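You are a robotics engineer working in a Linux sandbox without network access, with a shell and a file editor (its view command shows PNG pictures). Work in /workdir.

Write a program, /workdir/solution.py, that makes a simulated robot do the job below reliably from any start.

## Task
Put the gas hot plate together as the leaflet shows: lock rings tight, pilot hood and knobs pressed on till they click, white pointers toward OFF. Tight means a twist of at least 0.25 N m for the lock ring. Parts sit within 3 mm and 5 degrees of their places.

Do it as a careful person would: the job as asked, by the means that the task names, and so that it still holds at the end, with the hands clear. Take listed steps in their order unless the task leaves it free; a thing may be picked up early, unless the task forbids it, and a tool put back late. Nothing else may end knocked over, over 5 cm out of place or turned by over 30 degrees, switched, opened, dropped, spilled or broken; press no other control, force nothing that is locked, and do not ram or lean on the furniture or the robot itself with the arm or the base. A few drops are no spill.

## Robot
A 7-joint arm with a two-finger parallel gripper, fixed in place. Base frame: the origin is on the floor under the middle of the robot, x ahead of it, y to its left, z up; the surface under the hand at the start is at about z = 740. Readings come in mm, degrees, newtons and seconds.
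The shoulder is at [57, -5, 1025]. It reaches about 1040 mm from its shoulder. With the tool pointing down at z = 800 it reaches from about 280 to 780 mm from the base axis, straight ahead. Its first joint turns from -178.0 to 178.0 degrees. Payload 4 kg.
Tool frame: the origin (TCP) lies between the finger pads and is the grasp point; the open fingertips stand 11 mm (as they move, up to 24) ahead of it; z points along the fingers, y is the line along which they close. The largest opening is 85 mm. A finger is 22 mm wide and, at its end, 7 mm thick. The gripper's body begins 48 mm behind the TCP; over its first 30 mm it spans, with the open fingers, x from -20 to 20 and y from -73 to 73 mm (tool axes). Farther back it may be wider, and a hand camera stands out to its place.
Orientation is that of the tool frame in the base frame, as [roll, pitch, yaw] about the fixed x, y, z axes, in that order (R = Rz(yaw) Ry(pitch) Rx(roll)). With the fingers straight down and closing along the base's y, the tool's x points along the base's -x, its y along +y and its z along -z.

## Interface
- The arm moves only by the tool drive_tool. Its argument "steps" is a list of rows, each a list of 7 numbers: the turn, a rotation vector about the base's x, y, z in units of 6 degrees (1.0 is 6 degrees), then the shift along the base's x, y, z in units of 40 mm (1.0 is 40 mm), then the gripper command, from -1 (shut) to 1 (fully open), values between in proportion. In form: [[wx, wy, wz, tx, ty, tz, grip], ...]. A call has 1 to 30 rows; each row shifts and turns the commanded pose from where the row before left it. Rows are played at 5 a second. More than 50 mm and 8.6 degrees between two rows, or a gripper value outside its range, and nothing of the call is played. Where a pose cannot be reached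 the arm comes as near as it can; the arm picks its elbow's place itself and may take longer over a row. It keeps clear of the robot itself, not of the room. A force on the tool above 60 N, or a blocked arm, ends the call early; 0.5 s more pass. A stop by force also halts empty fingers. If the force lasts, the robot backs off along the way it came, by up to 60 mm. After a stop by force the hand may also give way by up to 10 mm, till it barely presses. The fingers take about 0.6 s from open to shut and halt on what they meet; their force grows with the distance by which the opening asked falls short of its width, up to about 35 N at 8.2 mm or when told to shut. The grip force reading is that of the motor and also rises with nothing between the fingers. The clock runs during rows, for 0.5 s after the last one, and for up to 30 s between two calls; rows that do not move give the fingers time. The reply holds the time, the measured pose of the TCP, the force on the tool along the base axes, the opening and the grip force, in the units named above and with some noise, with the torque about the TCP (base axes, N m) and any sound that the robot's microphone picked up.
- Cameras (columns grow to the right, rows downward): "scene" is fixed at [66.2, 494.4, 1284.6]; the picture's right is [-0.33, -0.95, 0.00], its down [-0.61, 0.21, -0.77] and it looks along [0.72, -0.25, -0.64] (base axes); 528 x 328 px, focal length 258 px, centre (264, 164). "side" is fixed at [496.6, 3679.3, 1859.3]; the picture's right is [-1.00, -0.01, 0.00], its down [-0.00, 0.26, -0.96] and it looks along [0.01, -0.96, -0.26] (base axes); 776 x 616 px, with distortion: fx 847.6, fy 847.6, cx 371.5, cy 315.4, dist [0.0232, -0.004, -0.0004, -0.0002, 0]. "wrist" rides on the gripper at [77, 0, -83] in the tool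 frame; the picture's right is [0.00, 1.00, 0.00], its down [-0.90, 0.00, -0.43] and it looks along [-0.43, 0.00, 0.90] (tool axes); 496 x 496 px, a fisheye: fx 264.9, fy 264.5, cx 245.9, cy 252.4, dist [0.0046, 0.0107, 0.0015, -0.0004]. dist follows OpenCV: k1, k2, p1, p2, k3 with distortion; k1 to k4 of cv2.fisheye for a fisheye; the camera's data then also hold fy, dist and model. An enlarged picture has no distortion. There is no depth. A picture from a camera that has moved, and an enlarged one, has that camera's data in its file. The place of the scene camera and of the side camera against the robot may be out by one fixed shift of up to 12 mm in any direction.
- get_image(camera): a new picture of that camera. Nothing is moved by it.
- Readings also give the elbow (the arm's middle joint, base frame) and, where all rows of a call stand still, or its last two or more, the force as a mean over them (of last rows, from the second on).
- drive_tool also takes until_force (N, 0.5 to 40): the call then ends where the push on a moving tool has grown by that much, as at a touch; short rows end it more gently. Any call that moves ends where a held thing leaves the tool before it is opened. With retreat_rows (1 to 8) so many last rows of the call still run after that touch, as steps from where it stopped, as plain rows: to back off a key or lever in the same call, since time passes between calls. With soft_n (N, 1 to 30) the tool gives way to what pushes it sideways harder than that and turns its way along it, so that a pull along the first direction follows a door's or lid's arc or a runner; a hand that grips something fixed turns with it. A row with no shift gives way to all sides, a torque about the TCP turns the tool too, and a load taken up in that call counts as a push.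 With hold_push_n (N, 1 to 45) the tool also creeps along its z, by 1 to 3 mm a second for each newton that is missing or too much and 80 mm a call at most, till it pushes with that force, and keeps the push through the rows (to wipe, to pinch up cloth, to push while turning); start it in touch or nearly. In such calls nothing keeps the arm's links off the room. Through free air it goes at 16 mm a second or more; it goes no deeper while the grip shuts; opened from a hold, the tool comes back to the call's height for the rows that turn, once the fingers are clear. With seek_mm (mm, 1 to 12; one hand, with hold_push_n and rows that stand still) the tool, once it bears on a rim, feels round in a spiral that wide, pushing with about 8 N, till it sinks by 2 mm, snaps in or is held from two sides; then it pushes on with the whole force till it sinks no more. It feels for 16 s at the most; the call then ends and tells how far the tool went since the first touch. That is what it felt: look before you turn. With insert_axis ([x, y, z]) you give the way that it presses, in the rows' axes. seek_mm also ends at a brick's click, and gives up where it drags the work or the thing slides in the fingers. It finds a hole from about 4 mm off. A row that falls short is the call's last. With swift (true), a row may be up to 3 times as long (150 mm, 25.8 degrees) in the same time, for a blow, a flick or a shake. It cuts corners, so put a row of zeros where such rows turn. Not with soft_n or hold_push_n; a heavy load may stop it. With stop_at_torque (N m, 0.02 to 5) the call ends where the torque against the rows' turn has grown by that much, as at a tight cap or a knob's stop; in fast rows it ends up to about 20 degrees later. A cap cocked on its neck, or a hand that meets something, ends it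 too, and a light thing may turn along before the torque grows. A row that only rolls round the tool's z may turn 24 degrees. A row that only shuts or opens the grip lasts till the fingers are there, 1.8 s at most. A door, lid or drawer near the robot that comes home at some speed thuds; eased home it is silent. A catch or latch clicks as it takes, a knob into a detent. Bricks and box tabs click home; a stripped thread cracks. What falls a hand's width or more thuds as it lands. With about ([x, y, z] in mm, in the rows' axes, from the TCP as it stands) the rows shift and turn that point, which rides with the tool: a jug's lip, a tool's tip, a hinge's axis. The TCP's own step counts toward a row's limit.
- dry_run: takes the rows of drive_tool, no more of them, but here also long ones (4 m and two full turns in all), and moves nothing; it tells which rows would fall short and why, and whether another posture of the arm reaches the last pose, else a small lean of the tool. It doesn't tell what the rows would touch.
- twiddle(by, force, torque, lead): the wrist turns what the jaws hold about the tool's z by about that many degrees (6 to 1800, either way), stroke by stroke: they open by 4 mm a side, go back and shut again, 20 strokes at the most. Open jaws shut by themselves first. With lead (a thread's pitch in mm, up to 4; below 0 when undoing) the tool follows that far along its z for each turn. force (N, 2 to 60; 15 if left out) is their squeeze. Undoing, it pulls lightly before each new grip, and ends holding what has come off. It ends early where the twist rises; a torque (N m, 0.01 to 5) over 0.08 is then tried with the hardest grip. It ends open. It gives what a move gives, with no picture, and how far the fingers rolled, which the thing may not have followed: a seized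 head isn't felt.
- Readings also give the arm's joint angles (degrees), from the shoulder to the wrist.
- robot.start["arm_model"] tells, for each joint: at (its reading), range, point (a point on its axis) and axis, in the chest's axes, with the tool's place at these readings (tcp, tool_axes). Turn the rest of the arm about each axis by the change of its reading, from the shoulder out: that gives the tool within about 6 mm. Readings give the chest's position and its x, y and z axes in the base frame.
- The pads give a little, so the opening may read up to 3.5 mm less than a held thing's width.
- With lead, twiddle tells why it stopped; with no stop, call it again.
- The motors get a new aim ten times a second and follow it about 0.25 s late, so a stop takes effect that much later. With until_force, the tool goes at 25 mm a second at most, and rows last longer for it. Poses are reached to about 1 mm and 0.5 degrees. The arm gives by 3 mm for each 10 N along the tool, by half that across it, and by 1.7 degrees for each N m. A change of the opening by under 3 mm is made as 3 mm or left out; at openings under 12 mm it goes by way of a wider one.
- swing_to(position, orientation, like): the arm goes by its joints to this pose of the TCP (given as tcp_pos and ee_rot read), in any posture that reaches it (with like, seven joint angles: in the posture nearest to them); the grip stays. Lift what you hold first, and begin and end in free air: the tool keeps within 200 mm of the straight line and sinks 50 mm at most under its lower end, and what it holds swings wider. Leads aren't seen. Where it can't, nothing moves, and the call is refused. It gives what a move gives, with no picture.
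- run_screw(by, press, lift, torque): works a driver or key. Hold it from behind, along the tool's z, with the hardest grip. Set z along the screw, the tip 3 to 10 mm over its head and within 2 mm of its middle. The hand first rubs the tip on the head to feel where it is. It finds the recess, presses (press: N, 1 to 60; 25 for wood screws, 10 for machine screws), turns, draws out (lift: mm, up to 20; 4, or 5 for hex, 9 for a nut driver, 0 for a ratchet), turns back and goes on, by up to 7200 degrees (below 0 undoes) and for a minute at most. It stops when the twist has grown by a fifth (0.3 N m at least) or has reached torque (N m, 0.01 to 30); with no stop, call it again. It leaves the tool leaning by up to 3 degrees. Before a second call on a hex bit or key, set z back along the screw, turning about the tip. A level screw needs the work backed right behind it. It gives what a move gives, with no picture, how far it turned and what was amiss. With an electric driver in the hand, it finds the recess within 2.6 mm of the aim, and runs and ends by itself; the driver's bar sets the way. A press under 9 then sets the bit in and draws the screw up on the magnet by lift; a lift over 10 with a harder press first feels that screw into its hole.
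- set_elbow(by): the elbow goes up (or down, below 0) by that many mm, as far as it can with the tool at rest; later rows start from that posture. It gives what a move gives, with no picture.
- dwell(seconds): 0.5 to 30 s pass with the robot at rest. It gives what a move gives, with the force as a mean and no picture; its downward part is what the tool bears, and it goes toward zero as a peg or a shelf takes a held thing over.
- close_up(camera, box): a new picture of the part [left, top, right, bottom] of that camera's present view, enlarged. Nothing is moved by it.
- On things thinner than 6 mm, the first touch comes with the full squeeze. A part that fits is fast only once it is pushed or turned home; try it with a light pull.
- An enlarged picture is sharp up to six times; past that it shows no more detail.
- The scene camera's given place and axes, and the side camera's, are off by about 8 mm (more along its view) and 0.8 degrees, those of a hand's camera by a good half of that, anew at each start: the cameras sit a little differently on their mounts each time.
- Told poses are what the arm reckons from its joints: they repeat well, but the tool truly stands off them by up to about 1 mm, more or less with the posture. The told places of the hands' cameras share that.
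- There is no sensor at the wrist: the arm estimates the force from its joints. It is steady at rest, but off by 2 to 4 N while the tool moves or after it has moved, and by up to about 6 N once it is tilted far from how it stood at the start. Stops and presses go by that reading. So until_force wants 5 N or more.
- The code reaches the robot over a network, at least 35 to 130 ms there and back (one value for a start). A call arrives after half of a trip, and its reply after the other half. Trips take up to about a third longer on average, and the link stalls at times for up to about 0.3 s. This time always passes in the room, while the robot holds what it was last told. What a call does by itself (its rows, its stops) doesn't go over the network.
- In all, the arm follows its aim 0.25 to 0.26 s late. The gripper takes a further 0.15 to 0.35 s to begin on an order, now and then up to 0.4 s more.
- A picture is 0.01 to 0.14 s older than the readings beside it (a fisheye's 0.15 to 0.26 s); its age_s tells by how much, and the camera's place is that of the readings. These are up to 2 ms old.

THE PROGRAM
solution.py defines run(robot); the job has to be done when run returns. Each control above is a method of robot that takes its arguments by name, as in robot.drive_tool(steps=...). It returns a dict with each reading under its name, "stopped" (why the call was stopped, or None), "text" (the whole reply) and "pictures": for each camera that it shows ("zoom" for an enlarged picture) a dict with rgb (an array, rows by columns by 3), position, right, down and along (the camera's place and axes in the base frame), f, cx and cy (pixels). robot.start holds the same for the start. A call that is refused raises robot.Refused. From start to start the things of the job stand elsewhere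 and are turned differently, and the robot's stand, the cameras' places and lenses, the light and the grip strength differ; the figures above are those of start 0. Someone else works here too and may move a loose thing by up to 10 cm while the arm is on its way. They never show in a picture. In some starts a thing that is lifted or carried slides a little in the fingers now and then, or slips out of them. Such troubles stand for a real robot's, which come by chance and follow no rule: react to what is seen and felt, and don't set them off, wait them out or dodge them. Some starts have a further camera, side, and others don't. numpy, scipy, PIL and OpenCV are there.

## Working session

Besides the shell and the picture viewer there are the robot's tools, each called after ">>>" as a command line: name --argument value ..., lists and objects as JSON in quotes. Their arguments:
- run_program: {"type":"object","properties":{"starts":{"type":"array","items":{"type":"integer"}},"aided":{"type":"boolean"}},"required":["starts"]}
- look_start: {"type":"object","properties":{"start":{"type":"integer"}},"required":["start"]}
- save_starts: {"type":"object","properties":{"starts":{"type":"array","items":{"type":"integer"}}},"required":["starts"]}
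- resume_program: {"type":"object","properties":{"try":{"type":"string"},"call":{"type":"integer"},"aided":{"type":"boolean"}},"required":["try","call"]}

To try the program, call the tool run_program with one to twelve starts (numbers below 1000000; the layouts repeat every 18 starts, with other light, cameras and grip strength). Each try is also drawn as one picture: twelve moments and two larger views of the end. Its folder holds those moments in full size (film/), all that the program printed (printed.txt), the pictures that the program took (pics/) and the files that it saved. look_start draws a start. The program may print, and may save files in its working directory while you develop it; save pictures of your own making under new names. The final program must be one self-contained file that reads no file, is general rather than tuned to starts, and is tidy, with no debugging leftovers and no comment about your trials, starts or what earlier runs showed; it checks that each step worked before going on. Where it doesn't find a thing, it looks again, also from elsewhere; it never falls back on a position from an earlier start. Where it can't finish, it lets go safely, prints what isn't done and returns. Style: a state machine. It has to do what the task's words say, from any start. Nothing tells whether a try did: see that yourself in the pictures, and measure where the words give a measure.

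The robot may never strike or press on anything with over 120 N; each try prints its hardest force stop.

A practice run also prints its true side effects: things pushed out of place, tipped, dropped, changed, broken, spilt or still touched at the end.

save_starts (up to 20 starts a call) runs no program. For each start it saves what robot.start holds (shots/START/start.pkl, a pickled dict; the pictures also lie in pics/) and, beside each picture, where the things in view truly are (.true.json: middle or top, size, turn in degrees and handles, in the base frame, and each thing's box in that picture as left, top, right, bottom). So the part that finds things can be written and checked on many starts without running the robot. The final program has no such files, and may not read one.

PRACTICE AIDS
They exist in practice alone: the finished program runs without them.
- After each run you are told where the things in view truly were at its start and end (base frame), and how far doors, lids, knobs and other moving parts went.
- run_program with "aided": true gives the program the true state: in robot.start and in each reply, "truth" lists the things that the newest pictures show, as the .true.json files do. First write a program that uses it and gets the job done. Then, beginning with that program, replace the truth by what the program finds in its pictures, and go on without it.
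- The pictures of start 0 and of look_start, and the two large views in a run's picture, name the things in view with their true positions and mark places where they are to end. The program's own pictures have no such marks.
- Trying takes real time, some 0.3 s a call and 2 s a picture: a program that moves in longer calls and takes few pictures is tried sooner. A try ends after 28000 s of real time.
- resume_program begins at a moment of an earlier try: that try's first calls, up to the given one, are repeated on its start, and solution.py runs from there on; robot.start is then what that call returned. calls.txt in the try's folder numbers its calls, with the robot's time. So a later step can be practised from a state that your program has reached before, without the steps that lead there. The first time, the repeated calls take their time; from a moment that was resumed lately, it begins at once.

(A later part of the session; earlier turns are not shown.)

```bash
cd /workdir && cat runs/039_start144/out.txt | head -80; cat dev/final_check.py
```

```text
FIND_PLATE pilot hood #0 t=0.0
CALIBRATE pilot hood #3 t=8.9
   feel True left [-0.27 -0.11 14.73] F [0.6, 1.1, 2.1] 
   plate [709.6   49.62 810.31] yaw -85.9 tilt 0.0 mount [-5.39 -3.3   4.01] [-0.49  0.23 -0.28]
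SURVEY pilot hood #22 t=43.6
   loose [('knob', 0.9), ('ring', 0.86), ('ring', 0.98), ('head', 0.98), ('head', 0.96), ('cap', 0.92), ('cap', 0.92), ('hood', 0.88), ('knob', 0.88), ('bowl', 0.81), ('grate', 0.75), ('bowl', 0.72), ('grate', 0.66)]
LOCATE pilot hood #56 t=93.3
   pic 18 examine s0.70 d [ 1.3 -1.5 -1.9] turn [33.1 84.  13.4] tilt 90.0 err [0.2 0.6 0.4] true yaw 167.0 tilt 90 foot 740.0
PREPARE pilot hood #60 t=101.6
   plan SET_ASIDE90  6.2 w22 (17,-10,60) (1,-5,7)
PICK pilot hood #60 t=101.6
   pic 19 hood s0.78 d [ 0.  -0.1  0. ] turn [-1.   0.2  0.1] tilt 90.0 err [0.2 0.5 0.4] true yaw 167.0 tilt 90 foot 740.0
   pic 20 hood s0.83 d [-0.   0.1  0. ] turn [ 1.  -0.2  0. ] tilt 90.0 err [0.1 0.6 0.4] true yaw 167.0 tilt 90 foot 740.0
   pic 21 hold s0.89 d [ 0.3 -0.1  0.8] turn [ 0.8  0.  -0. ] tilt 90.2 err [-0.1  0.8  0.2] true yaw 3.0 tilt 90 foot 785.0
SET_ASIDE pilot hood #72 t=135.4
   feel True left [0.83 0.31 4.22] F [0.5, 2.6, 3.8] above seat 0.3
LOCATE pilot hood #78 t=151.5
   pic 23 examine s0.74 d [-0.8 -1.1 -2.2] turn [ 93.2  38.4 -79.6] tilt 90.0 err [ 0.1 -0.1  0.1] true yaw -30.0 tilt 90 foot 738.0
PREPARE pilot hood #83 t=156.0
   plan FIT0  13.8 w18 (32,14,-66) (-0,-55,-0)
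PICK pilot hood #83 t=156.0
   pic 24 hood s0.79 d [ 0.5 -0.2 -0. ] turn [-0.1 -0.1 -0.3] tilt 90.0 err [ 0.7 -0.4  0. ] true yaw -30.0 tilt 90 foot 738.0
   pic 25 hood s0.91 d [-0.4  0.3 -0. ] turn [0.2 0.3 0.1] tilt 90.0 err [ 0.2 -0.  -0. ] true yaw -30.0 tilt 90 foot 738.0
   pic 26 hold s0.86 d [-0.4 -0.3  0.2] turn [ 0.1 -0.1 -0.7] tilt 90.0 err [0.1 0.3 0.5] true yaw -30.0 tilt 90 foot 782.0
SEAT pilot hood #95 t=173.5
   pic 27 hold s0.86 d [ 0.1 -0.  -0.2] turn [ 0.2 -0.1  0.1] tilt 0.2 err [-0.4 -1.3  0.1] true yaw 169.0 tilt 0 foot 853.0
   pic 27 pin s0.25 d [-0.3 -0.6  0. ] turn [ 0.  0. -0.] tilt 0.0 
   pic 27 pin s0.61 d [-0.5 -1.6  0. ] turn [-0. -0. -0.] tilt 0.0 
   feel True left [ 0.35 -0.11  3.45] F [-1.2, 3.4, 3.2] above seat 0.4
      #110 drive_tool [690.1, 46.9, 834.2] F [-6.5, 1.1, 20.6] w 17.1 heard: snap
CHECK pilot hood #113 t=199.5
LOCATE drip bowl #117 t=205.1
   pic 30 examine s0.91 d [ 2.1 -1.2  0.3] turn [ 0.  0. -0.] tilt 0.0 err [ 1.  -0.   1.1] true yaw -174.0 tilt 0 foot 740.0
PREPARE drip bowl #121 t=209.7
   plan FIT0  0.4 w2.7 (-0,0,2) (-0,-0,26)
PICK drip bowl #121 t=209.7
   pic 31 bowl s0.69 d [-0.3 -0.   0. ] turn [-0. -0. -0.] tilt 0.0 err [ 0.7 -0.   1.1] true yaw -174.0 tilt 0 foot 740.0
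   pic 32 bowl s0.62 d [-0.3  0.6 -0. ] turn [-0.  0.  0.] tilt 0.0 err [0.4 0.6 1. ] true yaw -174.0 tilt 0 foot 740.0
   pic 33 hold s0.68 d [ 0.3 -1.2  0.5] turn [-1.2 -0.4 -0. ] tilt 1.3 err [-0.7  0.1  0.9] true yaw -176.0 tilt 0 foot 784.0
SEAT drip bowl #133 t=223.7
   pic 34 hold s0.75 d [ 0.1  0.1 -0. ] turn [-0.3 -0.1  0. ] tilt 0.2 err [-0.5  0.4  1.3] true yaw -112.0 tilt 1 foot 855.0
   pic 34 post s1.00 d [ 0.  -0.3 -0. ] turn [-0. -0.  0.] tilt 0.0 
   pic 34 post s1.00 d [ 0.  -0.3 -0. ] turn [-0. -0.  0.] tilt 0.0 
   feel False left [ 0.77 -0.46  4.48] F [-3.5, 0.1, 6.6] above seat 1.4
CHECK drip bowl #145 t=244.5
   pic 36 bowl s0.84 d [ 1.4 -0.6  0.8] turn [ 0.3 -0.2 -0. ] tilt 0.3 err [0.4 0.5 1.6] true yaw -111.0 tilt 0 foot 810.0
LOCATE drip bowl #149 t=247.9
   pic 38 examine s0.86 d [1.4 1.5 0.1] turn [-0.  0. -0.] tilt 0.0 err [0.9 0.3 0.9] true yaw -87.0 tilt 0 foot 740.0
PREPARE drip bowl #153 t=252.8
   plan FIT0  0.4 w2.7 (-0,0,4) (-0,-0,-27)
PICK drip bowl #153 t=252.8
   pic 39 bowl s0.69 d [ 0.1 -0.2  0.1] turn [-0. -0. -0.] tilt 0.0 err [1.  0.1 1. ] true yaw -87.0 tilt 0 foot 740.0
   pic 40 bowl s0.53 d [ 0.1 -0.2  0.1] turn [-0. -0. -0.] tilt 0.0 err [ 1.1 -0.1  1. ] true yaw -87.0 tilt 0 foot 740.0
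   pic 41 hold s0.77 d [-0.4 -0.4  0.7] turn [ 0.9  0.1 -0. ] tilt 1.0 err [ 0.7 -1.2  0.7] true yaw -87.0 tilt 0 foot 784.0
SEAT drip bowl #165 t=267.0
   pic 42 hold s0.86 d [ 0.2 -0.1 -0. ] turn [ 0.6 -0.1 -0. ] tilt 0.6 err [-0.   0.6  0.8] true yaw -157.0 tilt 0 foot 856.0
   pic 42 post s1.00 d [-0.4 -0.3  0. ] turn [ 0. -0.  0.] tilt 0.0 
   pic 42 post s1.00 d [-0.4 -0.3 -0. ] turn [ 0. -0.  0.] tilt 0.0 
   feel True left [ 0.53 -0.17  4.64] F [0.2, 1.7, 2.8] above seat 1.6
CHECK drip bowl #177 t=286.0
   pic 44 bowl s0.93 d [ 1.3 -0.5  0.5] turn [-0.1 -0.2  0. ] tilt 0.2 err [0.1 0.2 1.3] true yaw -158.0 tilt 0 foot 810.0
LOCATE lock ring #181 t=289.4
   pic 46 examine s0.91 d [-0.6  0.6  0.2] turn [-0.  0. -0.] tilt 0.0 err [-0.2  0.6  0.5] true yaw 120.0 tilt 0 foot 740.0
PREPARE lock ring #185 t=295.5
   plan FIT0  0.4 w48 (0,0,-15) (-0,-0,7)
PICK lock ring #185 t=295.5
   pic 47 ring s0.94 d [-0.5  0.1  0. ] turn [ 0.  0. -0.] tilt 0.0 err [-0.6  0.7  0.5] true yaw 120.0 tilt 0 foot 740.0
   pic 48 ring s0.98 d [ 0.2 -0.2 -0.1] turn [ 0. -0.  0.] tilt 0.0 err [-0.4  0.5  0.4] true yaw 120.0 tilt 0 foot 740.0
   pic 49 hold s0.98 d [-0.8 -0.7  0.9] turn [-0.  -0.1  0. ] tilt 0.1 err [0.2 0.2 0.3] true yaw 120.0 tilt 0 foot 785.0
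SEAT lock ring #197 t=310.1
   pic 50 hold s0.97 d [-0.  -0.  -0.1] turn [-0.1  0.   0. ] tilt 0.2 err [ 0.4 -0.3  1.2] true yaw 109.0 tilt 0 foot 856.0
   pic 50 post s0.94 d [ 0.2 -0.7  0. ] turn [-0. -0. -0.] tilt 0.0 
   pic 50 post s0.94 d [ 0.2 -0.7  0. ] turn [-0. -0. -0.] tilt 0.0 
   feel True left [ 0.54 -0.45 22.37] F [-0.7, 0.0, 1.2] above seat 19.4
   feel True left [ 0.65  0.17 21.57] F [-0.1, 0.8, 0.8] above seat 18.6
   feel True left [ 0.77  0.42 22.47] F [0.1, -0.4, 2.8] above seat 19.5
   feel True left [ 0.26 -0.01 21.17] F [0.7, 0.1, 2.2] above seat 18.2
   feel True left [ 1.43 -0.26 22.27] F [-1.1, -0.1, 1.8] above seat 19.3
   pic 51 hold s0.94 d [0.  0.  0.2] turn [-1.1  3.5 -0. ] tilt 3.4 err [ 0.3 -0.   0.3] true yaw 110.0 tilt 3 foot 856.0
   pic 51 post s0.92 d [ 0.  -0.4  0. ] turn [ 0.  0. -0.] tilt 0.0 
import numpy as np
# plate x y yaw | bowl, Lhead, Lcap, grate(+yaw), bowl, Shead, Scap, grate(+yaw), ring, knob(+yaw), ring, knob(+yaw), hood
D={
100:"488 -438 -140|429 -511,570 -392,570 -393,569 -392 -50,570 -392,429 -511,429 -512,428 -511 -50,570 -392,498 -307 -140,429 -511,357 -425 -140,499 -452",
101:"660 40 -90|679 133,678 133,679 133,679 133 0,679 -52,679 -51,679 -51,678 -51 -90,678 -52,566 -51 -90,678 132,566 133 -90,678 40",
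102:"608 -65 -97|637 24,637 24,637 24,636 23 83,614 -159,615 -159,615 -159,614 -159 -97,637 24,525 37 -97,614 -159,503 -145 -97,625 -68",
103:"614 311 -51|570 395,570 395,571 395,570 395 129,687 251,687 252,688 252,687 252 129,570 394,483 323 -51,687 252,600 181 -51,628 323",
104:"611 -52 -89|629 41,629 40,629 41,629 41 -179,630 -144,631 -144,631 -144,630 -143 -179,628 40,516 39 -89,630 -144,518 -145 -89,629 -52",
105:"595 26 91|576 118,579 -66,579 -67,575 117 -179,579 -67,575 118,576 118,579 -67 91,576 118,688 120 91,579 -66,691 -64 90,577 26",
106:"732 111 -86|742 204,744 204,744 203,744 205 -86,756 20,756 20,757 19,755 21 -176,743 204,644 13 -86,756 20,632 196 -86,749 112",
107:"706 105 -92|726 198,727 197,727 197,721 13 -92,721 14,721 13,722 13,727 197 -92,726 197,614 200 -91,721 13,609 16 -92,724 105",
108:"692 48 -86|702 141,703 141,704 141,704 141 -86,716 -42,717 -43,717 -43,716 -44 -86,703 141,591 133 -86,716 -43,604 -51 -86,709 49",
109:"602 -4 -90|622 89,621 88,621 89,620 88 0,621 -96,621 -96,621 -96,619 -95 180,621 88,509 89 -90,620 -96,508 -95 -90,620 -4",
110:"720 -11 -93|744 80,743 79,744 79,732 -104 -3,733 -104,732 -104,733 -104,743 80 -3,743 80,621 -98 -93,733 -104,631 86 -93,738 -12",
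111:"688 56 -84|696 150,697 150,697 150,697 150 -174,716 -33,717 -34,717 -34,717 -34 -174,696 150,585 137 -83,716 -33,605 -45 -83,706 58"}
L,S=[(-92,0)],[(92,0)]; K=[(-92,-112),(92,-112)]
P=[L+S,L,L,L+S,L+S,S,S,L+S,L+S,K,L+S,K,[(0,0)]]
for s,t in D.items():
    a,b=t.split('|'); x,y,w=map(float,a.split()); c,n=np.cos(np.radians(w)),np.sin(np.radians(w)); R=np.array([[c,-n],[n,c]]); d=[];t_=[]
    for places,r in zip(P,b.split(',')):
        v=list(map(float,r.split())); q=(np.array(v[:2])-[x,y])@R-[0,18.3]; d.append(min(np.hypot(*(q-p)) for p in places))
        if len(v)>2: per=360 if places is K else 90; t_.append(abs((v[2]-w+per/2)%per-per/2))
    print(s,f'worst {max(d):.1f} mm {max(t_):.0f} deg',end=' | ')
```

```bash
cd /workdir && sed -n 80,150p runs/039_start144/out.txt | cut -c1-170
```

```text
   pic 51 post s0.92 d [ 0.  -0.4  0. ] turn [ 0.  0. -0.] tilt 0.0 
   pic 51 post s0.92 d [ 0.  -0.4  0. ] turn [ 0.  0. -0.] tilt 0.0 
   feel True left [ 0.5   0.35 22.31] F [-0.5, -0.7, 2.9] above seat 19.3
   feel True left [ 0.39 -0.41 22.31] F [-0.7, -0.7, 1.8] above seat 19.3
   feel True left [ 0.01 -0.62 22.41] F [1.4, 1.1, 0.4] above seat 19.4
   feel True left [ 0.37  0.46 22.11] F [-0.7, 0.2, 2.4] above seat 19.1
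   feel True left [ 0.86 -0.14 22.31] F [-0.9, 0.8, 2.0] above seat 19.3
   pic 52 hold s0.96 d [ 0.  0. -0.] turn [-0.1  0.3  0. ] tilt 0.2 err [0.5 0.1 0.9] true yaw 110.0 tilt 0 foot 857.0
   pic 52 post s0.93 d [ 0.1 -1.  -0. ] turn [0. 0. 0.] tilt 0.0 
   pic 52 post s0.93 d [ 0.1 -1.  -0. ] turn [0. 0. 0.] tilt 0.0 
   feel True left [ 0.44 -0.9  22.29] F [-0.6, 0.9, 1.4] above seat 19.3
   feel True left [-0.18  0.18 22.19] F [0.0, 0.3, 2.4] above seat 19.2
   feel True left [ 1.22  0.38 22.39] F [-0.4, 0.7, 2.3] above seat 19.4
   feel True left [ 0.64 -0.05 22.29] F [0.7, 0.8, 1.4] above seat 19.3
   feel True left [ 1.25  0.44 22.29] F [-0.9, -0.3, 2.0] above seat 19.3
   pic 53 hold s0.95 d [0.  0.  0.1] turn [-0.1  0.2 -0. ] tilt 0.1 err [0.1 0.5 0.9] true yaw 110.0 tilt 0 foot 857.0
   pic 53 post s0.97 d [ 0.  -0.6 -0. ] turn [0. 0. 0.] tilt 0.0 
   pic 53 post s0.97 d [ 0.  -0.6 -0. ] turn [0. 0. 0.] tilt 0.0 
   feel True left [ 0.42  0.11 22.26] F [0.9, 0.5, 2.3] above seat 19.3
   feel True left [ 0.56  0.19 22.16] F [-1.7, 0.1, 0.5] above seat 19.2
   feel True left [ 0.81  0.3  22.16] F [0.0, 0.6, 1.9] above seat 19.2
   feel True left [ 0.29  0.15 22.16] F [0.8, -0.1, 0.6] above seat 19.2
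   feel True left [ 0.65  0.41 22.36] F [0.3, 0.5, 3.6] above seat 19.4
   TROUBLE the lock ring does not go onto its place | #318 drive_tool 1  432.6 [703.2, 143.5, 857.4] [179.9, -4.2, 19.5] F [0.1, -0.3, 0.3] T [0.13, 0.21, -0.22] w 48.0 3
RECOVER lock ring #318 t=432.6
SET_ASIDE lock ring #320 t=435.3
   feel True left [ 2.03 -0.34  4.02] F [0.4, -0.8, 2.2] above seat 0.0
LOCATE lock ring #325 t=446.9
   pic 56 TUMBLED s0.76 d [0.2 0.4 0.1] turn [-0. -0. -0.] tilt 0.0 err [ 0.4 -0.3  0.4] true yaw 125.0 tilt 0 foot 740.0
PREPARE lock ring #333 t=455.7
   plan FIT0  0.4 w48 (-0,0,-4) (-0,-0,-23)
PICK lock ring #333 t=455.7
   pic 57 ring s0.97 d [ 0.1  0.2 -0. ] turn [ 0. -0.  0.] tilt 0.0 err [ 0.5 -0.1  0.4] true yaw 125.0 tilt 0 foot 740.0
   pic 58 ring s0.98 d [-0.3 -0.3  0.1] turn [-0.  0. -0.] tilt 0.0 err [ 0.2 -0.4  0.5] true yaw 125.0 tilt 0 foot 740.0
   pic 59 hold s0.99 d [-1.3 -1.   0.3] turn [-0.1 -0.  -0. ] tilt 0.1 err [0.6 0.1 0.8] true yaw 125.0 tilt 0 foot 784.0
SEAT lock ring #344 t=472.3
   pic 60 hold s0.97 d [ 0.1 -0.   0.1] turn [-0.  -0.1 -0. ] tilt 0.1 err [0.1 0.1 0.8] true yaw 84.0 tilt 0 foot 857.0
   pic 60 post s0.91 d [-0.1 -0.6  0. ] turn [ 0.  0. -0.] tilt 0.0 
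   pic 60 post s0.91 d [-0.1 -0.6  0. ] turn [ 0.  0. -0.] tilt 0.0 
   feel True left [ 0.37 -0.06  8.24] F [0.6, 0.3, 2.1] above seat 5.2
TIGHTEN lock ring #353 t=486.3
   feel False left [ 1.32 -0.26 -0.83] F [1.8, -0.2, 1.5] 
      #361 twiddle [703.3, 141.0, 838.9] F [1.4, 0.0, 0.6] w 69.9 fingers rolled: 720.0 strokes: 5
      #362 twiddle [703.0, 141.1, 838.5] F [0.8, -0.1, 2.0] w 69.9 fingers rolled: 363.0 strokes: 5 stopped: the twist at the wrist rose to the torque asked for
CHECK lock ring #363 t=598.0
LOCATE lock ring #366 t=601.4
   pic 64 TUMBLED s0.62 d [ 0.3 -0.1  0.1] turn [ 0.  0. -0.] tilt 0.0 err [ 0.2 -0.6  0.4] true yaw -108.0 tilt 0 foot 740.0
PREPARE lock ring #373 t=612.3
   plan FIT0  0.4 w48 (-0,0,2) (-0,0,-7)
PICK lock ring #373 t=612.3
   pic 65 ring s0.93 d [0.1 0.2 0.1] turn [ 0.  0. -0.] tilt 0.0 err [ 0.4 -0.3  0.5] true yaw -108.0 tilt 0 foot 740.0
   pic 66 ring s0.98 d [-0.1  0.   0. ] turn [-0.  0. -0.] tilt 0.0 err [ 0.3 -0.3  0.5] true yaw -108.0 tilt 0 foot 740.0
   pic 67 hold s0.97 d [-0.2 -0.  -0.1] turn [ 0.1  0.1 -0. ] tilt 0.1 err [0.5 0.  1. ] true yaw -108.0 tilt 0 foot 784.0
SEAT lock ring #384 t=629.2
   pic 68 hold s0.99 d [-0.  0. -0.] turn [ 0.  -0.1 -0. ] tilt 0.3 err [ 0.3 -0.1  0.2] true yaw -74.0 tilt 0 foot 858.0
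   pic 68 post s0.77 d [-0.2 -0.6 -0. ] turn [0. 0. 0.] tilt 0.0 
   pic 68 post s0.76 d [-0.2 -0.6 -0. ] turn [0. 0. 0.] tilt 0.0 
   feel True left [-0.02  0.09  7.76] F [1.0, 0.8, 1.0] above seat 4.8
TIGHTEN lock ring #391 t=645.2
   feel False left [ 0.21 -0.15 -0.26] F [0.7, -0.1, 1.4] 
      #396 twiddle [716.4, -42.8, 840.1] F [0.0, 0.7, 2.7] w 69.9 fingers rolled: 720.0 strokes: 6
      #397 twiddle [716.7, -43.2, 840.2] F [-0.2, 1.2, 0.0] w 69.9 fingers rolled: 362.0 strokes: 5 stopped: the twist at the wrist rose to the torque asked for
CHECK lock ring #398 t=754.4
LOCATE large burner head #401 t=757.8
   pic 71 examine s0.99 d [ 1.2 -1.4 -0. ] turn [-0. -0.  0.] tilt 0.0 err [-0.2 -0.4  0.3] true yaw -151.0 tilt 0 foot 740.0
PREPARE large burner head #405 t=762.2
   plan FIT0  0.3 w56 (-0,-0,-1) (-0,0,-23)
PICK large burner head #405 t=762.2
   pic 72 head s0.84 d [-0.5  0.3  0. ] turn [ 0.  0. -0.] tilt 0.0 err [-0.7 -0.1  0.3] true yaw -151.0 tilt 0 foot 740.0
   pic 73 head s0.97 d [ 0.2 -0.3  0.1] turn [ 0.  0. -0.] tilt 0.0 err [-0.5 -0.4  0.4] true yaw -151.0 tilt 0 foot 740.0
   pic 74 hold s0.93 d [ 0.4 -0.3  0.4] turn [ 0.7 -0.1 -0. ] tilt 0.7 err [-0.4 -0.8 -0.1] true yaw -151.0 tilt 1 foot 784.0
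```

```bash
cd /workdir && cat src/h_job.py
```

```text
# ---------------------------------------------------------------- the job

TABLE = 740.0                 # as the task tells it; the plate's top is then felt
HOVER = 45.0
TOUCH = 8.0                   # N
RING_PITCH = 1.5
THREAD_START = 2.5            # a ring that sinks nearer than this to its seat has not met the thread
MOST_FASTENINGS, MOST_TROUBLES, MOST_SURVEYS, MOST_STATES = 3, 24, 6, 260
CALIBRATION_VIEWS = (-120, 0, 0, 215), (-60, 15, 110, 240), (0, 0, 0, 200), (60, 15, -110, 240), (120, 0, 0, 215)
PECKS = [rot_z(137.5 * count)[:, 0] * 0.55 * np.sqrt(count) for count in range(20)]


class State(Enum):
    FIND_PLATE = auto()
    CALIBRATE = auto()
    SURVEY = auto()
    CHOOSE = auto()
    LOCATE = auto()
    PREPARE = auto()
    PICK = auto()
    TOW = auto()
    SET_ASIDE = auto()
    SEAT = auto()
    PRESS = auto()
    TIGHTEN = auto()
    CHECK = auto()
    RECOVER = auto()
    SEEK = auto()
    FINISH = auto()


class Job:
    """The state machine: each state is the method of its name, and returns the next state."""

    def __init__(self, robot):
        self.arm = Arm(robot)
        self.reach = self.arm.reach
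        self.steps = leaflet_steps()
        self.rough_plate = self.scene = self.planner = None
        self.part = self.plan = None
        self.target = None        # the pose that the present step's part is to end in
        self.part_look = self.plate_look = None   # the aims and pictures that show what a slip has changed
        self.suspects = []        # where a lost part may be
        self.disturbed = set()    # kinds of which one may lie in any way
        self.fastenings = None    # tries that are left to make the part fast, once it is on its socket
        self.fast = False
        self.unsure = []          # fitted parts that neither clicked nor came tight
        self.surveys = 0

    def run(self):
        state, troubles = State.FIND_PLATE, 0
        for _ in range(MOST_STATES):
            if state is State.FINISH or troubles >= MOST_TROUBLES:
                break
            try:
                state = getattr(self, state.name.lower())()
            except (Trouble, ValueError) as trouble:
                print(f"{state.name}: {trouble}")
                state, troubles = State.RECOVER, troubles + 1
        self.finish()

    @property
    def step(self):
        return self.steps[0]

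    @property
    def socket(self):
        return Thing(self.step.socket, self.scene.plate @ Pose(self.step.place))

    # ------------------------------------------------------------ ways and looks

    def within_reach(self, tool):
        return self.reach.drawn_in(tool, 4 if self.arm.hold is None else 20)

    def travel(self, goal):
        """Up, across and down to a pose."""
        arm = self.arm
        load = np.empty((0, 3)) if arm.hold is None else arm.hold @ self.part.kind.skin
        way = self.planner.crossing(arm.polar, goal, max(arm.asked, arm.opening), load)
        if length(way[0].p - arm.aim.p) > 10:
            arm.move(way[0])
        arm.follow(way, 22 if len(load) else 32)
        if length(goal.p - arm.aim.p) > 0.1:
            arm.move(goal)

    def rise(self, height=HOVER, way=UP):
        """Lifts the hand; a last joint that is wound up rolls back on the way."""
        arm = self.arm
        if arm.aim.p[2] < TABLE + 260:
            arm.follow([self.within_reach(arm.aim.shifted(far * way) @ Pose(R=rot_z(0.3 * far * arm.winding)))
                        for far in (6, height)], 12)

    def withdraw(self):
        """Takes the hand up and back toward the robot, into the plain posture."""
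        azimuth = self.reach.azimuth(self.scene.plate.p)
        goal = Pose(self.reach.point(azimuth, 420, self.scene.table + 280), tool_axes(azimuth))
        if self.arm.contorted:
            self.rise(goal.p[2] - self.arm.aim.p[2])
            self.arm.swing(goal)
        else:
            self.travel(goal)

    def overlook(self, point, distance, unlike=None):
        """Goes, with open jaws, where the camera looks down on the point; if a view is given, from another side."""
        arm, azimuth, tools = self.arm, self.reach.azimuth(point), []
        if self.scene.plate_distance(point) < 0:
            point = np.array([*point[:2], max(point[2], self.scene.plate.p[2])])
        for swing, lean, roll in product((0, -50, 50), range(10, 65, 5), (0, -40, 40)):
            tool = arm.aimed_at(point, distance, tool_axes(azimuth + swing, lean) @ rot_z(roll))
            eye = tool @ arm.mount.p
            if (not blocked([self.scene.body], eye + grid((-30, 30), (-30, 30), 0), point).any()
                    and (unlike is None or angle_between(eye - point, unlike.camera.p - point) > 30)):
                tools.append(tool)
        _, best = self.planner.easiest(tools, OPEN)
        if best is None:
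            raise Trouble("there is no pose to look from")
        arm.asked = OPEN
        self.travel(tools[best])

    def scan(self):
        """Takes in a new picture of the loose parts; returns it with the aim from which it was taken."""
        view = self.arm.look()
        self.scene.update(view, list(dict.fromkeys(step.kind for step in self.steps)))
        return self.arm.aim, view

    def overview(self):
        """Scans from where the plate's top shows clear of the fingers."""
        middle = self.scene.plate @ [0, -20, 0]
        self.overlook(middle - 40 * rot_z(self.reach.azimuth(middle))[:, 0], 270)
        if self.arm.contorted:
            self.arm.swing(self.arm.aim)
        return self.scan()

    def close_view(self, *things, margin=9.0):
        view = self.arm.zoom(np.vstack([thing.skin[::5] for thing in things]), margin)
        return view.behind([self.scene.body, *self.scene.fitted])

    def held(self):
        return Thing(self.part.kind, self.arm.tool @ self.arm.hold)

    def refit_hold(self, view):
        """Measures how the part sits in the fingers; where that has changed much, chooses its target anew."""
        arm, plan, expected = self.arm, self.plan, self.held().pose
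        fit = fit_held(view, self.part.kind, arm.hold)
        hold, target = arm.tool.inverse() @ fit.pose, plan.target
        if length(fit.pose.turn_to(expected)) > 6 or length(fit.pose.p - expected.p) > 4:
            _, target = self.planner.putting(hold, plan.grip.width + SPARE, plan.targets)
        if fit.support > 0.5:
            arm.hold = hold
        if fit.support <= 0.5 or target is None:
            self.planner.failed.append(self.part.pose @ plan.hold.inverse())
            raise Trouble(f"the {self.part.kind.name} does not sit well in the fingers")
        plan.target = target

    def let_go(self):
        self.part.pose = self.held().pose
        self.arm.hold = None
        self.arm.grip(self.arm.opening + SPARE)

    def leave(self):
        self.let_go()
        self.scene.loose.append(self.part)
        self.rise(HOVER, -self.arm.aim.R[:, 2] if self.plan.purpose is Purpose.TOW else UP)

    def put_down(self, depth):
        """Lowers the part till it touches, and leaves it there; a touch above the table has to be felt twice."""
        goal = self.arm.aim.shifted(-depth * UP)
        if self.arm.feel(goal, 2, 5) and self.held().skin[:, 2].min() > self.scene.table + 6:
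            self.arm.feel(goal, 2, TOUCH)
        self.leave()

    def seated(self, pose, slack=0.0):
        """Whether this is the pose of the present step's part on its place, or up to `slack` above it."""
        step, plate = self.step, self.scene.plate
        turn = 0 if step.turns is ALL_ROUND else abs(wrap(pose.yaw - plate.yaw, 360 / len(step.turns)))
        offset = plate.local(pose @ step.kind.middle) - step.place - step.seat * UP - step.kind.middle
        return length(offset - np.clip(offset[2], 0, slack) * UP) < 3 and max(pose.tilt, turn) < 5

    def complete_step(self, look):
        self.scene.fitted.append(Thing(self.steps.pop(0).kind, self.target))
        self.planner.used.clear()
        self.plate_look, self.fastenings, self.fast = look, None, False
        return State.CHOOSE

    # ------------------------------------------------------------ finding things

    def find_plate(self):
        start = self.reach.azimuth(self.arm.tool.p) / 2
        for radius, azimuth in product((500, 570), sorted(range(-90, 91, 30), key=lambda a: abs(a - start))):
            self.arm.swing(Pose(self.reach.point(azimuth, radius, TABLE + 290), tool_axes(azimuth, 15)))
            self.rough_plate = find_plate(self.arm.look(), TABLE + PLATE_HEIGHT)
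            if self.rough_plate:
                return State.CALIBRATE
        print("The hot plate was not found.")
        return State.FINISH

    def calibrate(self):
        """Measures the camera's mount and the plate's pose from several sides, and feels the plate's top."""
        arm, azimuth, views = self.arm, self.reach.azimuth(self.rough_plate.p), []
        for roll, lean, aside, distance in CALIBRATION_VIEWS:
            point = self.rough_plate.p + aside * rot_z(azimuth)[:, 1]
            arm.arc(arm.aimed_at(point, distance, tool_axes(azimuth, lean) @ rot_z(roll)))
            views.append(arm.look())
        _, plate = calibrate(views, self.rough_plate, arm.mount, 0.05)
        arm.asked = 20
        touch = Pose(plate.p + rot_z(azimuth) @ [-45, 0, tip_reach(arm.asked)], tool_axes(azimuth))
        arm.arc(touch.shifted(60 * UP))
        arm.move(touch.shifted(14 * UP))
        if not arm.feel(touch.shifted(-14 * UP), 2, 6):
            raise Trouble("the plate's top was not felt")
        plate.p[2] = arm.tool.p[2] - tip_reach(arm.opening)
        self.rise(60)
        arm.mount, plate = calibrate(views, plate, arm.mount, 1)
        plate = face_plate(views, plate)
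        self.scene = Scene(plate, Palette(views, plate), self.reach.shoulder)
        self.planner = Planner(self.scene, self.reach)
        return State.SURVEY

    def survey(self):
        """Looks over the table till all parts are known; if the next one is not, from elsewhere and in the bowls."""
        scene, kind, needed = self.scene, self.step.kind, Counter(step.kind for step in self.steps)
        self.surveys += 1
        scene.mistaken.clear()
        self.plate_look = self.plate_look or self.overview()
        self.arm.asked = OPEN
        for rounds in ([(520, 280, 15, range(-44, 45, 22)), (680, 320, 32, range(44, -45, -22))],
                       [(430, 260, 10, range(-75, 76, 30)), (620, 250, 22, range(77, -78, -22))],
                       [(370, 250, 0, range(-60, 61, 30)), (780, 330, 42, (66, 50, 34, -34, -50, -66))]):
            for radius, height, lean, offsets in rounds:
                for azimuth in self.reach.azimuth(scene.plate.p) + np.array(offsets):
                    pose = Pose(self.reach.point(azimuth, radius, scene.table + height), tool_axes(azimuth, lean))
                    if self.reach.allows(pose, 12) and np.isfinite(self.planner.crowding(pose, OPEN)):
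                        self.travel(pose)
                        self.scan()
                    if not needed - Counter(thing.kind for thing in scene.loose if thing.score > 0.68):
                        return State.CHOOSE
            if scene.of_kind(kind) and self.surveys < 3:
                break
        if not scene.of_kind(kind):
            self.disturbed.add(kind)
            self.suspects = [Thing(kind, bowl.pose, 0.1, 45) for bowl in scene.of_kind(BOWL)]
        return State.CHOOSE

    def choose(self):
        if not self.steps:
            return State.FINISH
        if self.suspects:
            self.part = self.suspects.pop(0)
            return State.LOCATE
        place = self.scene.plate @ self.step.place

        def merit(thing):
            alone = not any(overlap(thing, other) for other in self.scene.loose if other is not thing)
            return (thing.doubt == 0, alone, min(thing.score, 0.75), -flat_distance(thing.middle, place))

        self.part = max(self.scene.of_kind(self.step.kind), key=merit, default=None)
        if self.part:
            return State.LOCATE
        if self.surveys < MOST_SURVEYS:
            return State.SURVEY
        print(f"The {self.step.kind.name} was not found.")
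        return State.FINISH

    def make_out(self, part):
        """The fit of a part that the camera looks down on; from two sides if it does not lie as it was laid out."""
        scene, kind = self.scene, part.kind
        if kind not in self.disturbed:
            fit = examine(self.close_view(part), part, scene.table)
            if fit.support > 0.55:
                return fit
        seat = scene.plate @ (self.step.place + self.step.seat * UP)
        levels = scene.levels(part) + ([seat[2]] if flat_distance(seat, part.middle) < 30 else [])
        first = self.close_view(part, margin=kind.extent / 2 + 10 + part.doubt)
        likely = sorted(likely_poses(first, part, kind.tilts, levels, kind.extent + part.doubt),
                        key=lambda pose: sunk(kind, pose, scene.plate) > 0.9)
        part = Thing(kind, likely[0])
        self.overlook(part.middle, 280 if kind.large else 215, first)
        second = self.close_view(part, margin=kind.extent / 2 + 20)
        return examine_tumbled([first, second], kind, likely, levels, scene.plate)

    def locate(self):
        """Looks at the part from close by; a grate that stands over it has to go first."""
        scene, kind = self.scene, self.part.kind
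        self.overlook(self.part.middle, 260 if kind.large else 215)
        self.part_look = self.scan()
        sighting = next((thing for thing in scene.of_kind(kind)
                         if flat_distance(thing.middle, self.part.middle) < 45), None)
        if sighting is None and kind not in self.disturbed:
            return State.CHOOSE
        if sighting and (cover := scene.movable(scene.covers(sighting))):
            scene.stuck.append(sighting)
            self.part = cover
            return State.LOCATE
        fit = self.make_out(sighting or self.part)
        if sighting:
            scene.loose.remove(sighting)
        if fit.support < 0.42 or scene.has_fitted(Thing(kind, fit.pose)):
            scene.mistaken += [sighting] if sighting else []
            return State.CHOOSE
        if kind is RING and self.part.pose.tilt > 150 and fit.pose.tilt < 30:
            fit.pose = RING.turned_over(fit.pose)
        self.part, self.suspects = Thing(kind, fit.pose), []
        if kind is self.step.kind and self.seated(fit.pose, self.step.slack * self.step.needs_fastening):
            self.target = Pose(scene.plate @ (self.step.place + self.step.seat * UP), rot_z(fit.pose.yaw))
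            self.fastenings = MOST_FASTENINGS
            return self.fastening() if self.step.needs_fastening else self.complete_step(self.overview())
        scene.enter(self.part)
        return State.PREPARE

    def prepare(self):
        """Measures what lies next to the part and plans how to take it; else turns to what is in the way."""
        scene, part = self.scene, self.part
        for thing in scene.neighbours(part, 12):
            if thing.doubt and (fit := examine(self.close_view(thing), thing, scene.table)).support > 0.55:
                thing.pose, thing.doubt = fit.pose, 0
        step = next(step for step in self.steps if step.kind is part.kind)
        self.plan = self.planner.plan(part, step, step is self.step)
        if self.plan:
            return State.PICK
        scene.stuck.append(part)
        self.part = scene.movable(scene.neighbours(part, 45))
        if self.part is None:
            raise Trouble(f"the {part.kind.name} lies where the hand cannot take it")
        return State.LOCATE

    def seek(self):
        """Finds where a part has got to, by what has changed since it was taken."""
        scene, kind, hand = self.scene, self.part.kind, self.arm.tool.p
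        self.disturbed.add(kind)
        self.rise(60)
        self.fastenings, self.arm.asked = None, OPEN
        found = [Thing(kind, self.part.pose, 0.3, 12), scene.beneath(hand, kind)]
        for aim, before in self.part_look, self.plate_look:
            self.travel(aim)
            _, now = self.scan()
            found += [scene.suspect(now, pixel, kind, score)
                      for pixel, score in arrivals(before, now, kind, scene.palette, scene.table + 35)]
            found = [thing for thing in found if not scene.gone(now, thing)]
        self.suspects = distinct(found, lambda thing: thing.score)[:4]
        return State.CHOOSE

    # ------------------------------------------------------------ moving a part

    def confirm(self, reach, support):
        """Checks that the part still lies where it was seen, and measures it anew."""
        fit = refit([self.close_view(self.part)], self.part, reach)
        if fit.support < support or flat_distance(fit.pose.p, self.part.pose.p) > 1.5 * reach:
            self.planner.failed.append(self.part.pose @ self.plan.hold.inverse())
            raise Trouble(f"the {self.part.kind.name} is not where it was")
        self.part.pose = fit.pose

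    def reach_in(self, goal, way):
        """Brings the open fingers around a part; what they touch twice is in their way."""
        if self.arm.feel(goal, 4, TOUCH):
            self.arm.move(self.arm.aim.shifted(5 * way))
            if self.arm.feel(goal, 2, TOUCH):
                self.planner.failed.append(goal)
                raise Trouble("the fingers met something")

    def pick(self):
        arm, part, plan = self.arm, self.part, self.plan
        above = self.within_reach((part.pose @ plan.hold.inverse()).shifted(60 * plan.approach))
        if arm.contorted and self.reach.joints(above)[5] < 10:
            self.withdraw()
        arm.asked = plan.grip.width + SPARE
        self.travel(above)
        self.confirm(3, 0.33)
        tool = part.pose @ plan.hold.inverse()
        arm.move(self.within_reach(tool.shifted(30 * plan.approach)))
        self.reach_in(tool, plan.approach)
        self.confirm(2, 0.2)
        arm.grip(0)
        if not max(1.0, plan.grip.width - plan.grip.give) < arm.opening < plan.grip.width + 3.5:
            self.planner.failed.append(tool)
            raise Trouble(f"the jaws closed to {arm.opening:.0f} mm")
        arm.hold = plan.hold
        self.scene.loose.remove(part)
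        self.scene.stuck.clear()
        if plan.purpose is Purpose.TOW:
            return State.TOW
        self.rise(HOVER, plan.approach)
        self.refit_hold(self.close_view(self.held()))
        return State.SEAT if plan.purpose is Purpose.FIT else State.SET_ASIDE

    def tow(self):
        self.arm.feel(self.plan.target @ self.arm.hold.inverse(), 5, 2 * TOUCH)
        self.leave()
        return self.after_move()

    def set_aside(self):
        tool = self.plan.target @ self.arm.hold.inverse()
        self.travel(self.within_reach(tool.shifted(HOVER * UP)))
        self.arm.move(tool.shifted(15 * UP))
        self.put_down(19)
        self.planner.used.append(self.part.middle)
        return self.after_move()

    def after_move(self):
        return State.LOCATE if self.part.kind is self.step.kind else State.CHOOSE

    def align(self):
        """From above the socket, measures both it and the held part; returns the part's pose when seated."""
        arm, step, plan, socket = self.arm, self.step, self.plan, self.socket

        def hidden(tool):
            return (blocked([Thing(step.kind, tool @ arm.hold), *self.scene.fitted], socket.skin, tool @ arm.mount.p)
                    | hand_hides(tool.local(socket.skin), arm.mount.p, arm.opening)).sum()

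        self.travel(min((self.within_reach((plan.target @ arm.hold.inverse()).shifted(shift))
                         for shift in grid((0, -14, 14), (0, -14, 14), step.entry + 26)), key=hidden))
        view = self.close_view(self.held(), socket)
        self.refit_hold(view)
        view = view.behind([self.held(), *self.scene.fitted])
        fit = max((refit([view], socket, reach, 0) for reach in (1.5, 3)), key=lambda fit: fit.support)
        return plan.target.shifted((fit.pose.p - socket.pose.p) * [1, 1, 0]) if fit.support > 0.4 else plan.target

    def seat(self):
        """Lowers the part onto its socket; where it bears on a rim, tries again a little to the side."""
        arm, step = self.arm, self.step
        arm.heard = ""
        for count, offset in enumerate(PECKS):
            if count % 5 == 0:
                self.target = self.align()
            tool = (self.target @ arm.hold.inverse()).shifted(offset)
            arm.settle(tool.shifted((step.entry + 3.5) * UP))
            arm.feel(tool.shifted(-3 * UP), 2, TOUCH)
            height = self.held().pose.p[2] - self.target.p[2]
            if step.kind is RING and height < THREAD_START:
                arm.hold, self.part.pose = RING.turned_over(arm.hold), RING.turned_over(self.part.pose)
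                raise Trouble("the ring is the wrong way up for its thread")
            if height < step.slack:
                break
            if height > step.entry + 5:
                raise Trouble(f"the {step.kind.name} meets something above its place")
            arm.move(arm.aim.shifted((tool.p[2] + step.entry + 3 - arm.aim.p[2]) * UP), 8)
        else:
            self.planner.failed.append(self.target @ arm.hold.inverse())
            raise Trouble(f"the {step.kind.name} does not go onto its place")
        if step.clicks:
            arm.push(26)
        self.let_go()
        self.fastenings, self.fast = MOST_FASTENINGS, "snap" in arm.heard and step.clicks
        self.rise()
        return self.fastening()

    # ------------------------------------------------------------ making a part fast

    def fastening(self):
        """What comes next for a part that was let go on its socket."""
        if self.fast or not self.step.needs_fastening or not self.fastenings:
            return State.CHECK
        self.fastenings -= 1
        return State.PRESS if self.step.clicks else State.TIGHTEN

    def press(self):
        """Presses on the part's top with shut fingers."""
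        arm, top = self.arm, self.target @ (self.part.kind.top * UP)
        tools = [Pose(top, tool_axes(self.reach.azimuth(top), lean) @ rot_z(roll)) @ Pose(-tip_reach(0) * UP)
                 for lean in range(0, 33, 4) for roll in (0, -45, 45, -90, 90)]
        _, best = self.planner.easiest(tools, 0)
        if best is None:
            raise Trouble("the fitted part is out of reach")
        arm.asked, arm.heard = 0, ""
        self.travel(self.within_reach(tools[best].shifted(30 * UP)))
        arm.settle(tools[best].shifted(12 * UP))
        if arm.feel(tools[best].shifted(-8 * UP), 2, TOUCH):
            arm.push(38)
        self.fast = "snap" in arm.heard
        self.rise()
        return self.fastening()

    def tighten(self):
        """Screws the ring down with the hand on the post's axis, till the twist rises."""
        arm, target = self.arm, self.target
        tips = np.array([*target.p[:2], max(self.part.pose.p[2] + 1.5, target.p[2] + 2.5)])
        tools = (Pose(tips, tool_axes(self.reach.azimuth(tips), lean)) @ Pose(-tip_reach(2 * RING.radius) * UP)
                 for lean in range(9))
        tool = next((tool for tool in tools if self.reach.allows(tool, 2)), None)
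        if tool is None:
            raise Trouble("the post is out of reach")
        arm.asked = 2 * RING.radius + SPARE
        self.travel(self.within_reach(tool.shifted(35 * UP)))
        arm.settle(self.reach.drawn_in(tool.shifted(16 * UP), 0))
        self.reach_in(arm.aim.shifted(tool.p - arm.tool.p), UP)
        arm.heard = ""
        for _ in range(4):
            if arm.call("twiddle", by=720, force=15, torque=0.45 if self.fastenings > 1 else 0.32, lead=RING_PITCH):
                break
        arm.aim, arm.asked = arm.tool, arm.opening
        self.fast = "rose to the torque" in arm.heard
        self.part.pose = target
        self.rise()
        return self.fastening()

    def shows_seated(self):
        """Whether the part shows on its place; a cap is faint against its bowl, and also has to hide its head."""
        kind = self.step.kind
        part = Thing(kind.with_inner_edges(), self.target)
        views = [self.close_view(part)]
        if kind in CAPS:
            fit = refit(views, part, 3)
            shows = fit.support > 0.15 and refit(views, self.socket, 3).support < 0.55
        else:
            fit = fit_shape(views, part.kind, part.pose, [1.5, 1.5, 2, 3, 3, 4 if kind.symmetry else 0], 3)
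            shows = fit.support > 0.3
        return shows and self.seated(side_up(views, kind, fit.pose))

    def check(self):
        """A step is done when its part has clicked or come tight, or else shows on its place."""
        look = self.overview()
        if not (self.fast or self.shows_seated()):
            print(f"The {self.step.kind.name} does not show on its place.")
            return State.SEEK
        if self.step.needs_fastening and not self.fast:
            self.unsure.append(self.step.kind.name)
        return self.complete_step(look)

    # ------------------------------------------------------------ after a trouble, and the end

    def recover(self):
        """Gets the hand clear; a part that is still held goes back onto the table."""
        arm = self.arm
        arm.rest()
        if arm.lost_hold:
            arm.hold = None
            return State.SEEK
        if arm.hold is None:
            arm.grip(arm.opening + SPARE)
            self.rise()
            if self.scene is None:
                return State.FIND_PLATE
            if arm.contorted:
                self.withdraw()
            return State.CHOOSE if self.fastenings is None else self.fastening()
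        self.disturbed.add(self.part.kind)
        if self.plan.purpose in (Purpose.TOW, Purpose.GIVE_BACK):
            self.put_down(250)
            return self.after_move()
        self.rise(30)
        target = self.planner.free_place(self.held(), arm.hold, arm.opening + SPARE) or self.part.pose
        self.plan = replace(self.plan, target=target, purpose=Purpose.GIVE_BACK)
        return State.SET_ASIDE

    def finish(self):
        """Lets go of what is held, leaves the hand high and drawn back, and tells how the job stands."""
        try:
            if self.arm.hold is not None:
                self.put_down(250)
            self.rise(20)
            if self.scene:
                self.withdraw()
        except Trouble as trouble:
            print(f"FINISH: {trouble}")
        undone = [f"{name} (on its place, but maybe not fast)" for name in self.unsure]
        undone += [step.kind.name for step in self.steps]
        print("Not done: " + ", ".join(undone) if undone else "The hot plate is put together.")


def run(robot):
    Job(robot).run()
```

```bash
cd /workdir && cat src/f_arm.py
```

```text
# ---------------------------------------------------------------- the arm

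OPEN = 85.0
FLIP = np.diag([1.0, -1.0, -1.0])


def tool_axes(yaw, lean=0.0):
    """Fingers down with the camera toward `yaw`, then leaned so that they point that way."""
    return rot_z(yaw) @ rot_y(-lean) @ FLIP


class Reach:
    """What the arm can reach with its elbow up."""

    def __init__(self, start):
        model = start["arm_model"]
        chest = Pose(start["chest position"], np.array(start["chest axes"]).T)
        points = chest @ np.array(model["point"])
        self.shoulder = np.array([*points[0, :2], points[1, 2]])
        self.upper = np.linalg.norm(points[3] - points[1])
        self.fore = np.linalg.norm(points[5] - points[3])
        self.hand = np.linalg.norm(chest @ np.array(model["tcp"]) - points[5])
        self.longest = self.upper + self.fore - 4

    def wrist(self, tool):
        return tool.p - self.hand * tool.R[:, 2] - self.shoulder

    def azimuth(self, point):
        return bearing(point - self.shoulder)

    def point(self, azimuth, radius, height):
        return np.array([*(self.shoulder + rot_z(azimuth) @ [radius, 0, 0])[:2], height])

    def polar(self, tool):
        """The wrist's azimuth and radius, the TCP's height, the lean about two axes, and the roll."""
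        wrist = self.wrist(tool)
        axes = rot_z(-bearing(wrist)) @ tool.R
        swing = np.cross(-UP, axes[:, 2])
        lean = swing * angle_between(-UP, axes[:, 2]) / max(np.linalg.norm(swing), 1e-9)
        roll = bearing(rotation(-lean) @ axes[:, 0])
        return np.array([bearing(wrist), np.hypot(*wrist[:2]), tool.p[2], lean[0], lean[1], roll])

    def from_polar(self, values):
        azimuth, radius, height, sideways, inward, roll = values
        axes = rot_z(azimuth) @ rotation([sideways, inward, 0]) @ rot_z(roll) @ FLIP
        return Pose(self.point(azimuth, radius, height) + self.hand * axes[:, 2] * [1, 1, 0], axes)

    def joints(self, tool):
        """Near joint angles for a pose, good enough to choose a posture by."""
        wrist, polar = self.wrist(tool), self.polar(tool)
        span = min(np.linalg.norm(wrist), self.longest)
        bend = np.degrees(np.arccos(np.clip((span ** 2 - self.upper ** 2 - self.fore ** 2)
                                            / (2 * self.upper * self.fore), -1, 1)))
        lift = angle_between(UP, wrist) - bearing(rot_z(bend) @ [self.fore, 0, 0] + [self.upper, 0, 0])
        return np.array([polar[0], lift, 0, bend, 0, 180 + polar[4] - lift - bend, polar[5]])

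    def allows(self, tool, margin=0.0):
        if not 255 < np.linalg.norm(self.wrist(tool)) < self.longest - margin:
            return False
        joints = self.joints(tool)
        return abs(joints[5]) < 108 and abs(joints[6]) < 160 and abs(joints[0]) < 125

    def drawn_in(self, tool, margin):
        """The pose, moved toward the robot as far as it takes to be within reach."""
        wrist = self.wrist(tool)
        excess = np.hypot(*wrist[:2]) - np.sqrt(max((self.longest - margin) ** 2 - wrist[2] ** 2, 0))
        return tool.shifted(rot_z(bearing(wrist)) @ [-max(excess, 0), 0, 0])


def eased(count):
    """Shares of a way in steps of 1 / count at most, which start and end slowly."""
    speeds = np.r_[1 / 3, 2 / 3, np.ones(max(count - 2, 0)), 2 / 3, 1 / 3] if count > 1 else np.ones(1)
    return np.cumsum(speeds) / speeds.sum()


def pace(start, end, step):
    """How many rows it takes from one pose to another."""
    return max(length(end.p - start.p) / step, length(start.turn_to(end)) / 7, 1e-6)


class Arm:
    """The robot's controls in terms of poses. `aim` is the commanded pose, `tool` the measured one."""

    def __init__(self, robot):
        self.robot, self.reply = robot, robot.start
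        self.reach = Reach(robot.start)
        self.aim = self.tool
        self.asked = min(OPEN, self.opening)
        self.mount = NOMINAL_MOUNT
        self.lens = None
        self.still = True
        self.heard = ""
        self.hold = None          # the pose, in the tool frame, of the part that is held

    @property
    def tool(self):
        return Pose(self.reply["tcp_pos"], Rotation.from_euler("xyz", self.reply["ee_rot"], degrees=True).as_matrix())

    @property
    def opening(self):
        return float(self.reply["width"])

    @property
    def force(self):
        return np.array(self.reply["ft_force"], float)

    @property
    def lost_hold(self):
        return self.hold is not None and self.opening < 1.0

    @property
    def polar(self):
        """The aim in polar terms, with the roll on the side on which the last joint stands."""
        values, last = self.reach.polar(self.aim), self.reply["joint angles"][6]
        return np.r_[values[:5], last + wrap(values[5] - last)]

    @property
    def contorted(self):
        """Whether the upper arm or the forearm is twisted far from the plain posture."""
        return max(abs(self.reply["joint angles"][index]) for index in (2, 4)) > 50

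    @property
    def winding(self):
        """The side, 1 or -1, on which the last joint nears its stop in a contorted posture; else 0."""
        last = self.reply["joint angles"][6]
        return np.sign(last) if self.contorted and abs(last) > 140 else 0

    def call(self, control, **arguments):
        try:
            self.reply = getattr(self.robot, control)(**arguments)
        except self.robot.Refused as refusal:
            self.aim = self.tool
            raise Trouble(f"{control} was refused ({refusal})") from refusal
        self.heard += self.reply["text"]
        self.still = control == "dwell"
        return self.reply["stopped"]

    def play(self, poses, **options):
        """Drives through the poses; returns whether a touch that was asked for ended the move."""
        for first in range(0, len(poses), 30):
            rows, before = [], self.aim
            for pose in poses[first:first + 30]:
                row = [*self.aim.turn_to(pose) / 6, *(pose.p - self.aim.p) / 40, self.asked / 42.5 - 1]
                rows.append([float(value) for value in row])
                self.aim = pose
            stopped = self.call("drive_tool", steps=rows, **options)
            if self.lost_hold or (stopped and "row's line" not in stopped):
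                self.aim = self.tool
                raise Trouble("the part has slipped from the fingers" if self.lost_hold else stopped)
            if stopped:
                way = self.aim.p - before.p
                self.aim = before.toward(self.aim, (self.tool.p - before.p) @ way / max(way @ way, 1e-9))
                return True
        return False

    def arrive(self, goal):
        if length(self.tool.p - goal.p) > 5:
            self.rest()
        if length(self.tool.p - goal.p) > 8:
            self.aim = self.tool
            raise Trouble("the arm fell short")

    def follow(self, way, step):
        """A move through free air along a list of poses."""
        way = [self.aim, *way]
        paces = np.cumsum([0, *(pace(a, b, step) for a, b in zip(way, way[1:]))])
        marks = np.interp(eased(int(paces[-1]) + 1) * paces[-1], paces, range(len(way))) - 1e-9
        self.play([way[int(mark)].toward(way[int(mark) + 1], mark % 1) for mark in marks])
        self.arrive(way[-1])

    def move(self, goal, step=25.0):
        self.follow([goal], step)

    def arc(self, goal):
        """A move through free air around the robot that keeps the last joint off its stops."""
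        stations = np.linspace(self.polar, self.reach.polar(goal), 21)
        self.follow([self.reach.drawn_in(self.reach.from_polar(station), 12) for station in stations], 32)

    def feel(self, goal, step, force):
        """A straight move that ends at a touch; returns whether there was one."""
        shares = np.linspace(0, 1, int(pace(self.aim, goal, step)) + 2)[1:]
        return self.play([self.aim.toward(goal, share) for share in shares], until_force=force)

    def settle(self, goal):
        """A move after which the measured place is corrected across the table."""
        self.move(goal)
        for _ in range(3):
            miss = (goal.p - self.tool.p) * [1, 1, 0]
            if length(miss) > 0.45:
                self.move(self.aim.shifted(0.55 * miss))

    def swing(self, goal):
        """A move by the joints into the plain posture; it needs much free air."""
        euler = Rotation.from_matrix(goal.R).as_euler("xyz", degrees=True)
        self.call("swing_to", position=goal.p.tolist(), orientation=euler.tolist(),
                  like=self.reach.joints(goal).tolist())
        self.aim = goal
        self.arrive(goal)

    def push(self, force):
        """Pushes straight down from a light touch, till something clicks or the force is reached."""
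        level = self.aim.p[2]
        while "snap" not in self.heard and self.force[2] < force and level - self.aim.p[2] < 1.3 * force:
            give = 0.15 * (self.force - np.clip(self.force, -5, 5)) * [1, 1, 0]
            depth = np.clip((force - self.force[2]) / 6, 1.4, 2.6)
            self.play([self.aim.shifted(share * (give - depth * UP)) for share in (0.5, 1)])
        self.move(self.aim.shifted((self.tool.p[2] - self.aim.p[2]) * UP), 10)

    def grip(self, opening):
        self.asked = float(np.clip(opening, 0, OPEN))
        self.play([self.aim])

    def rest(self):
        if not self.still:
            self.call("dwell", seconds=0.5)

    def aimed_at(self, point, distance, axes):
        """The pose with these axes from which the camera sees the point above the fingers."""
        sight = axes @ self.mount.R @ rot_x(9) @ UP
        return Pose(point - distance * sight - axes @ self.mount.p, axes)

    def picture(self, control, name, **arguments):
        reply = getattr(self.robot, control)(camera="wrist", **arguments)
        return View(reply["pictures"][name], self.tool, self.opening, self.mount)

    def look(self):
        self.rest()
        view = self.picture("get_image", "wrist")
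        self.lens = view.lens
        return view

    def zoom(self, points, margin):
        """An enlarged picture of the points and what lies within `margin` of them."""
        self.rest()
        local = (self.tool @ self.mount).local(points)
        pixels = self.lens.project(np.vstack([local + margin * side * axis for side in (-1, 1) for axis in np.eye(3)]))
        size = 2 * self.lens.centre.mean()
        low, high = np.clip(pixels.min(0), 0, size - 50), np.clip(pixels.max(0), 40, size - 12)
        return self.picture("close_up", "zoom", box=[int(v) for v in (*low, *np.maximum(high, low + 30))])
```

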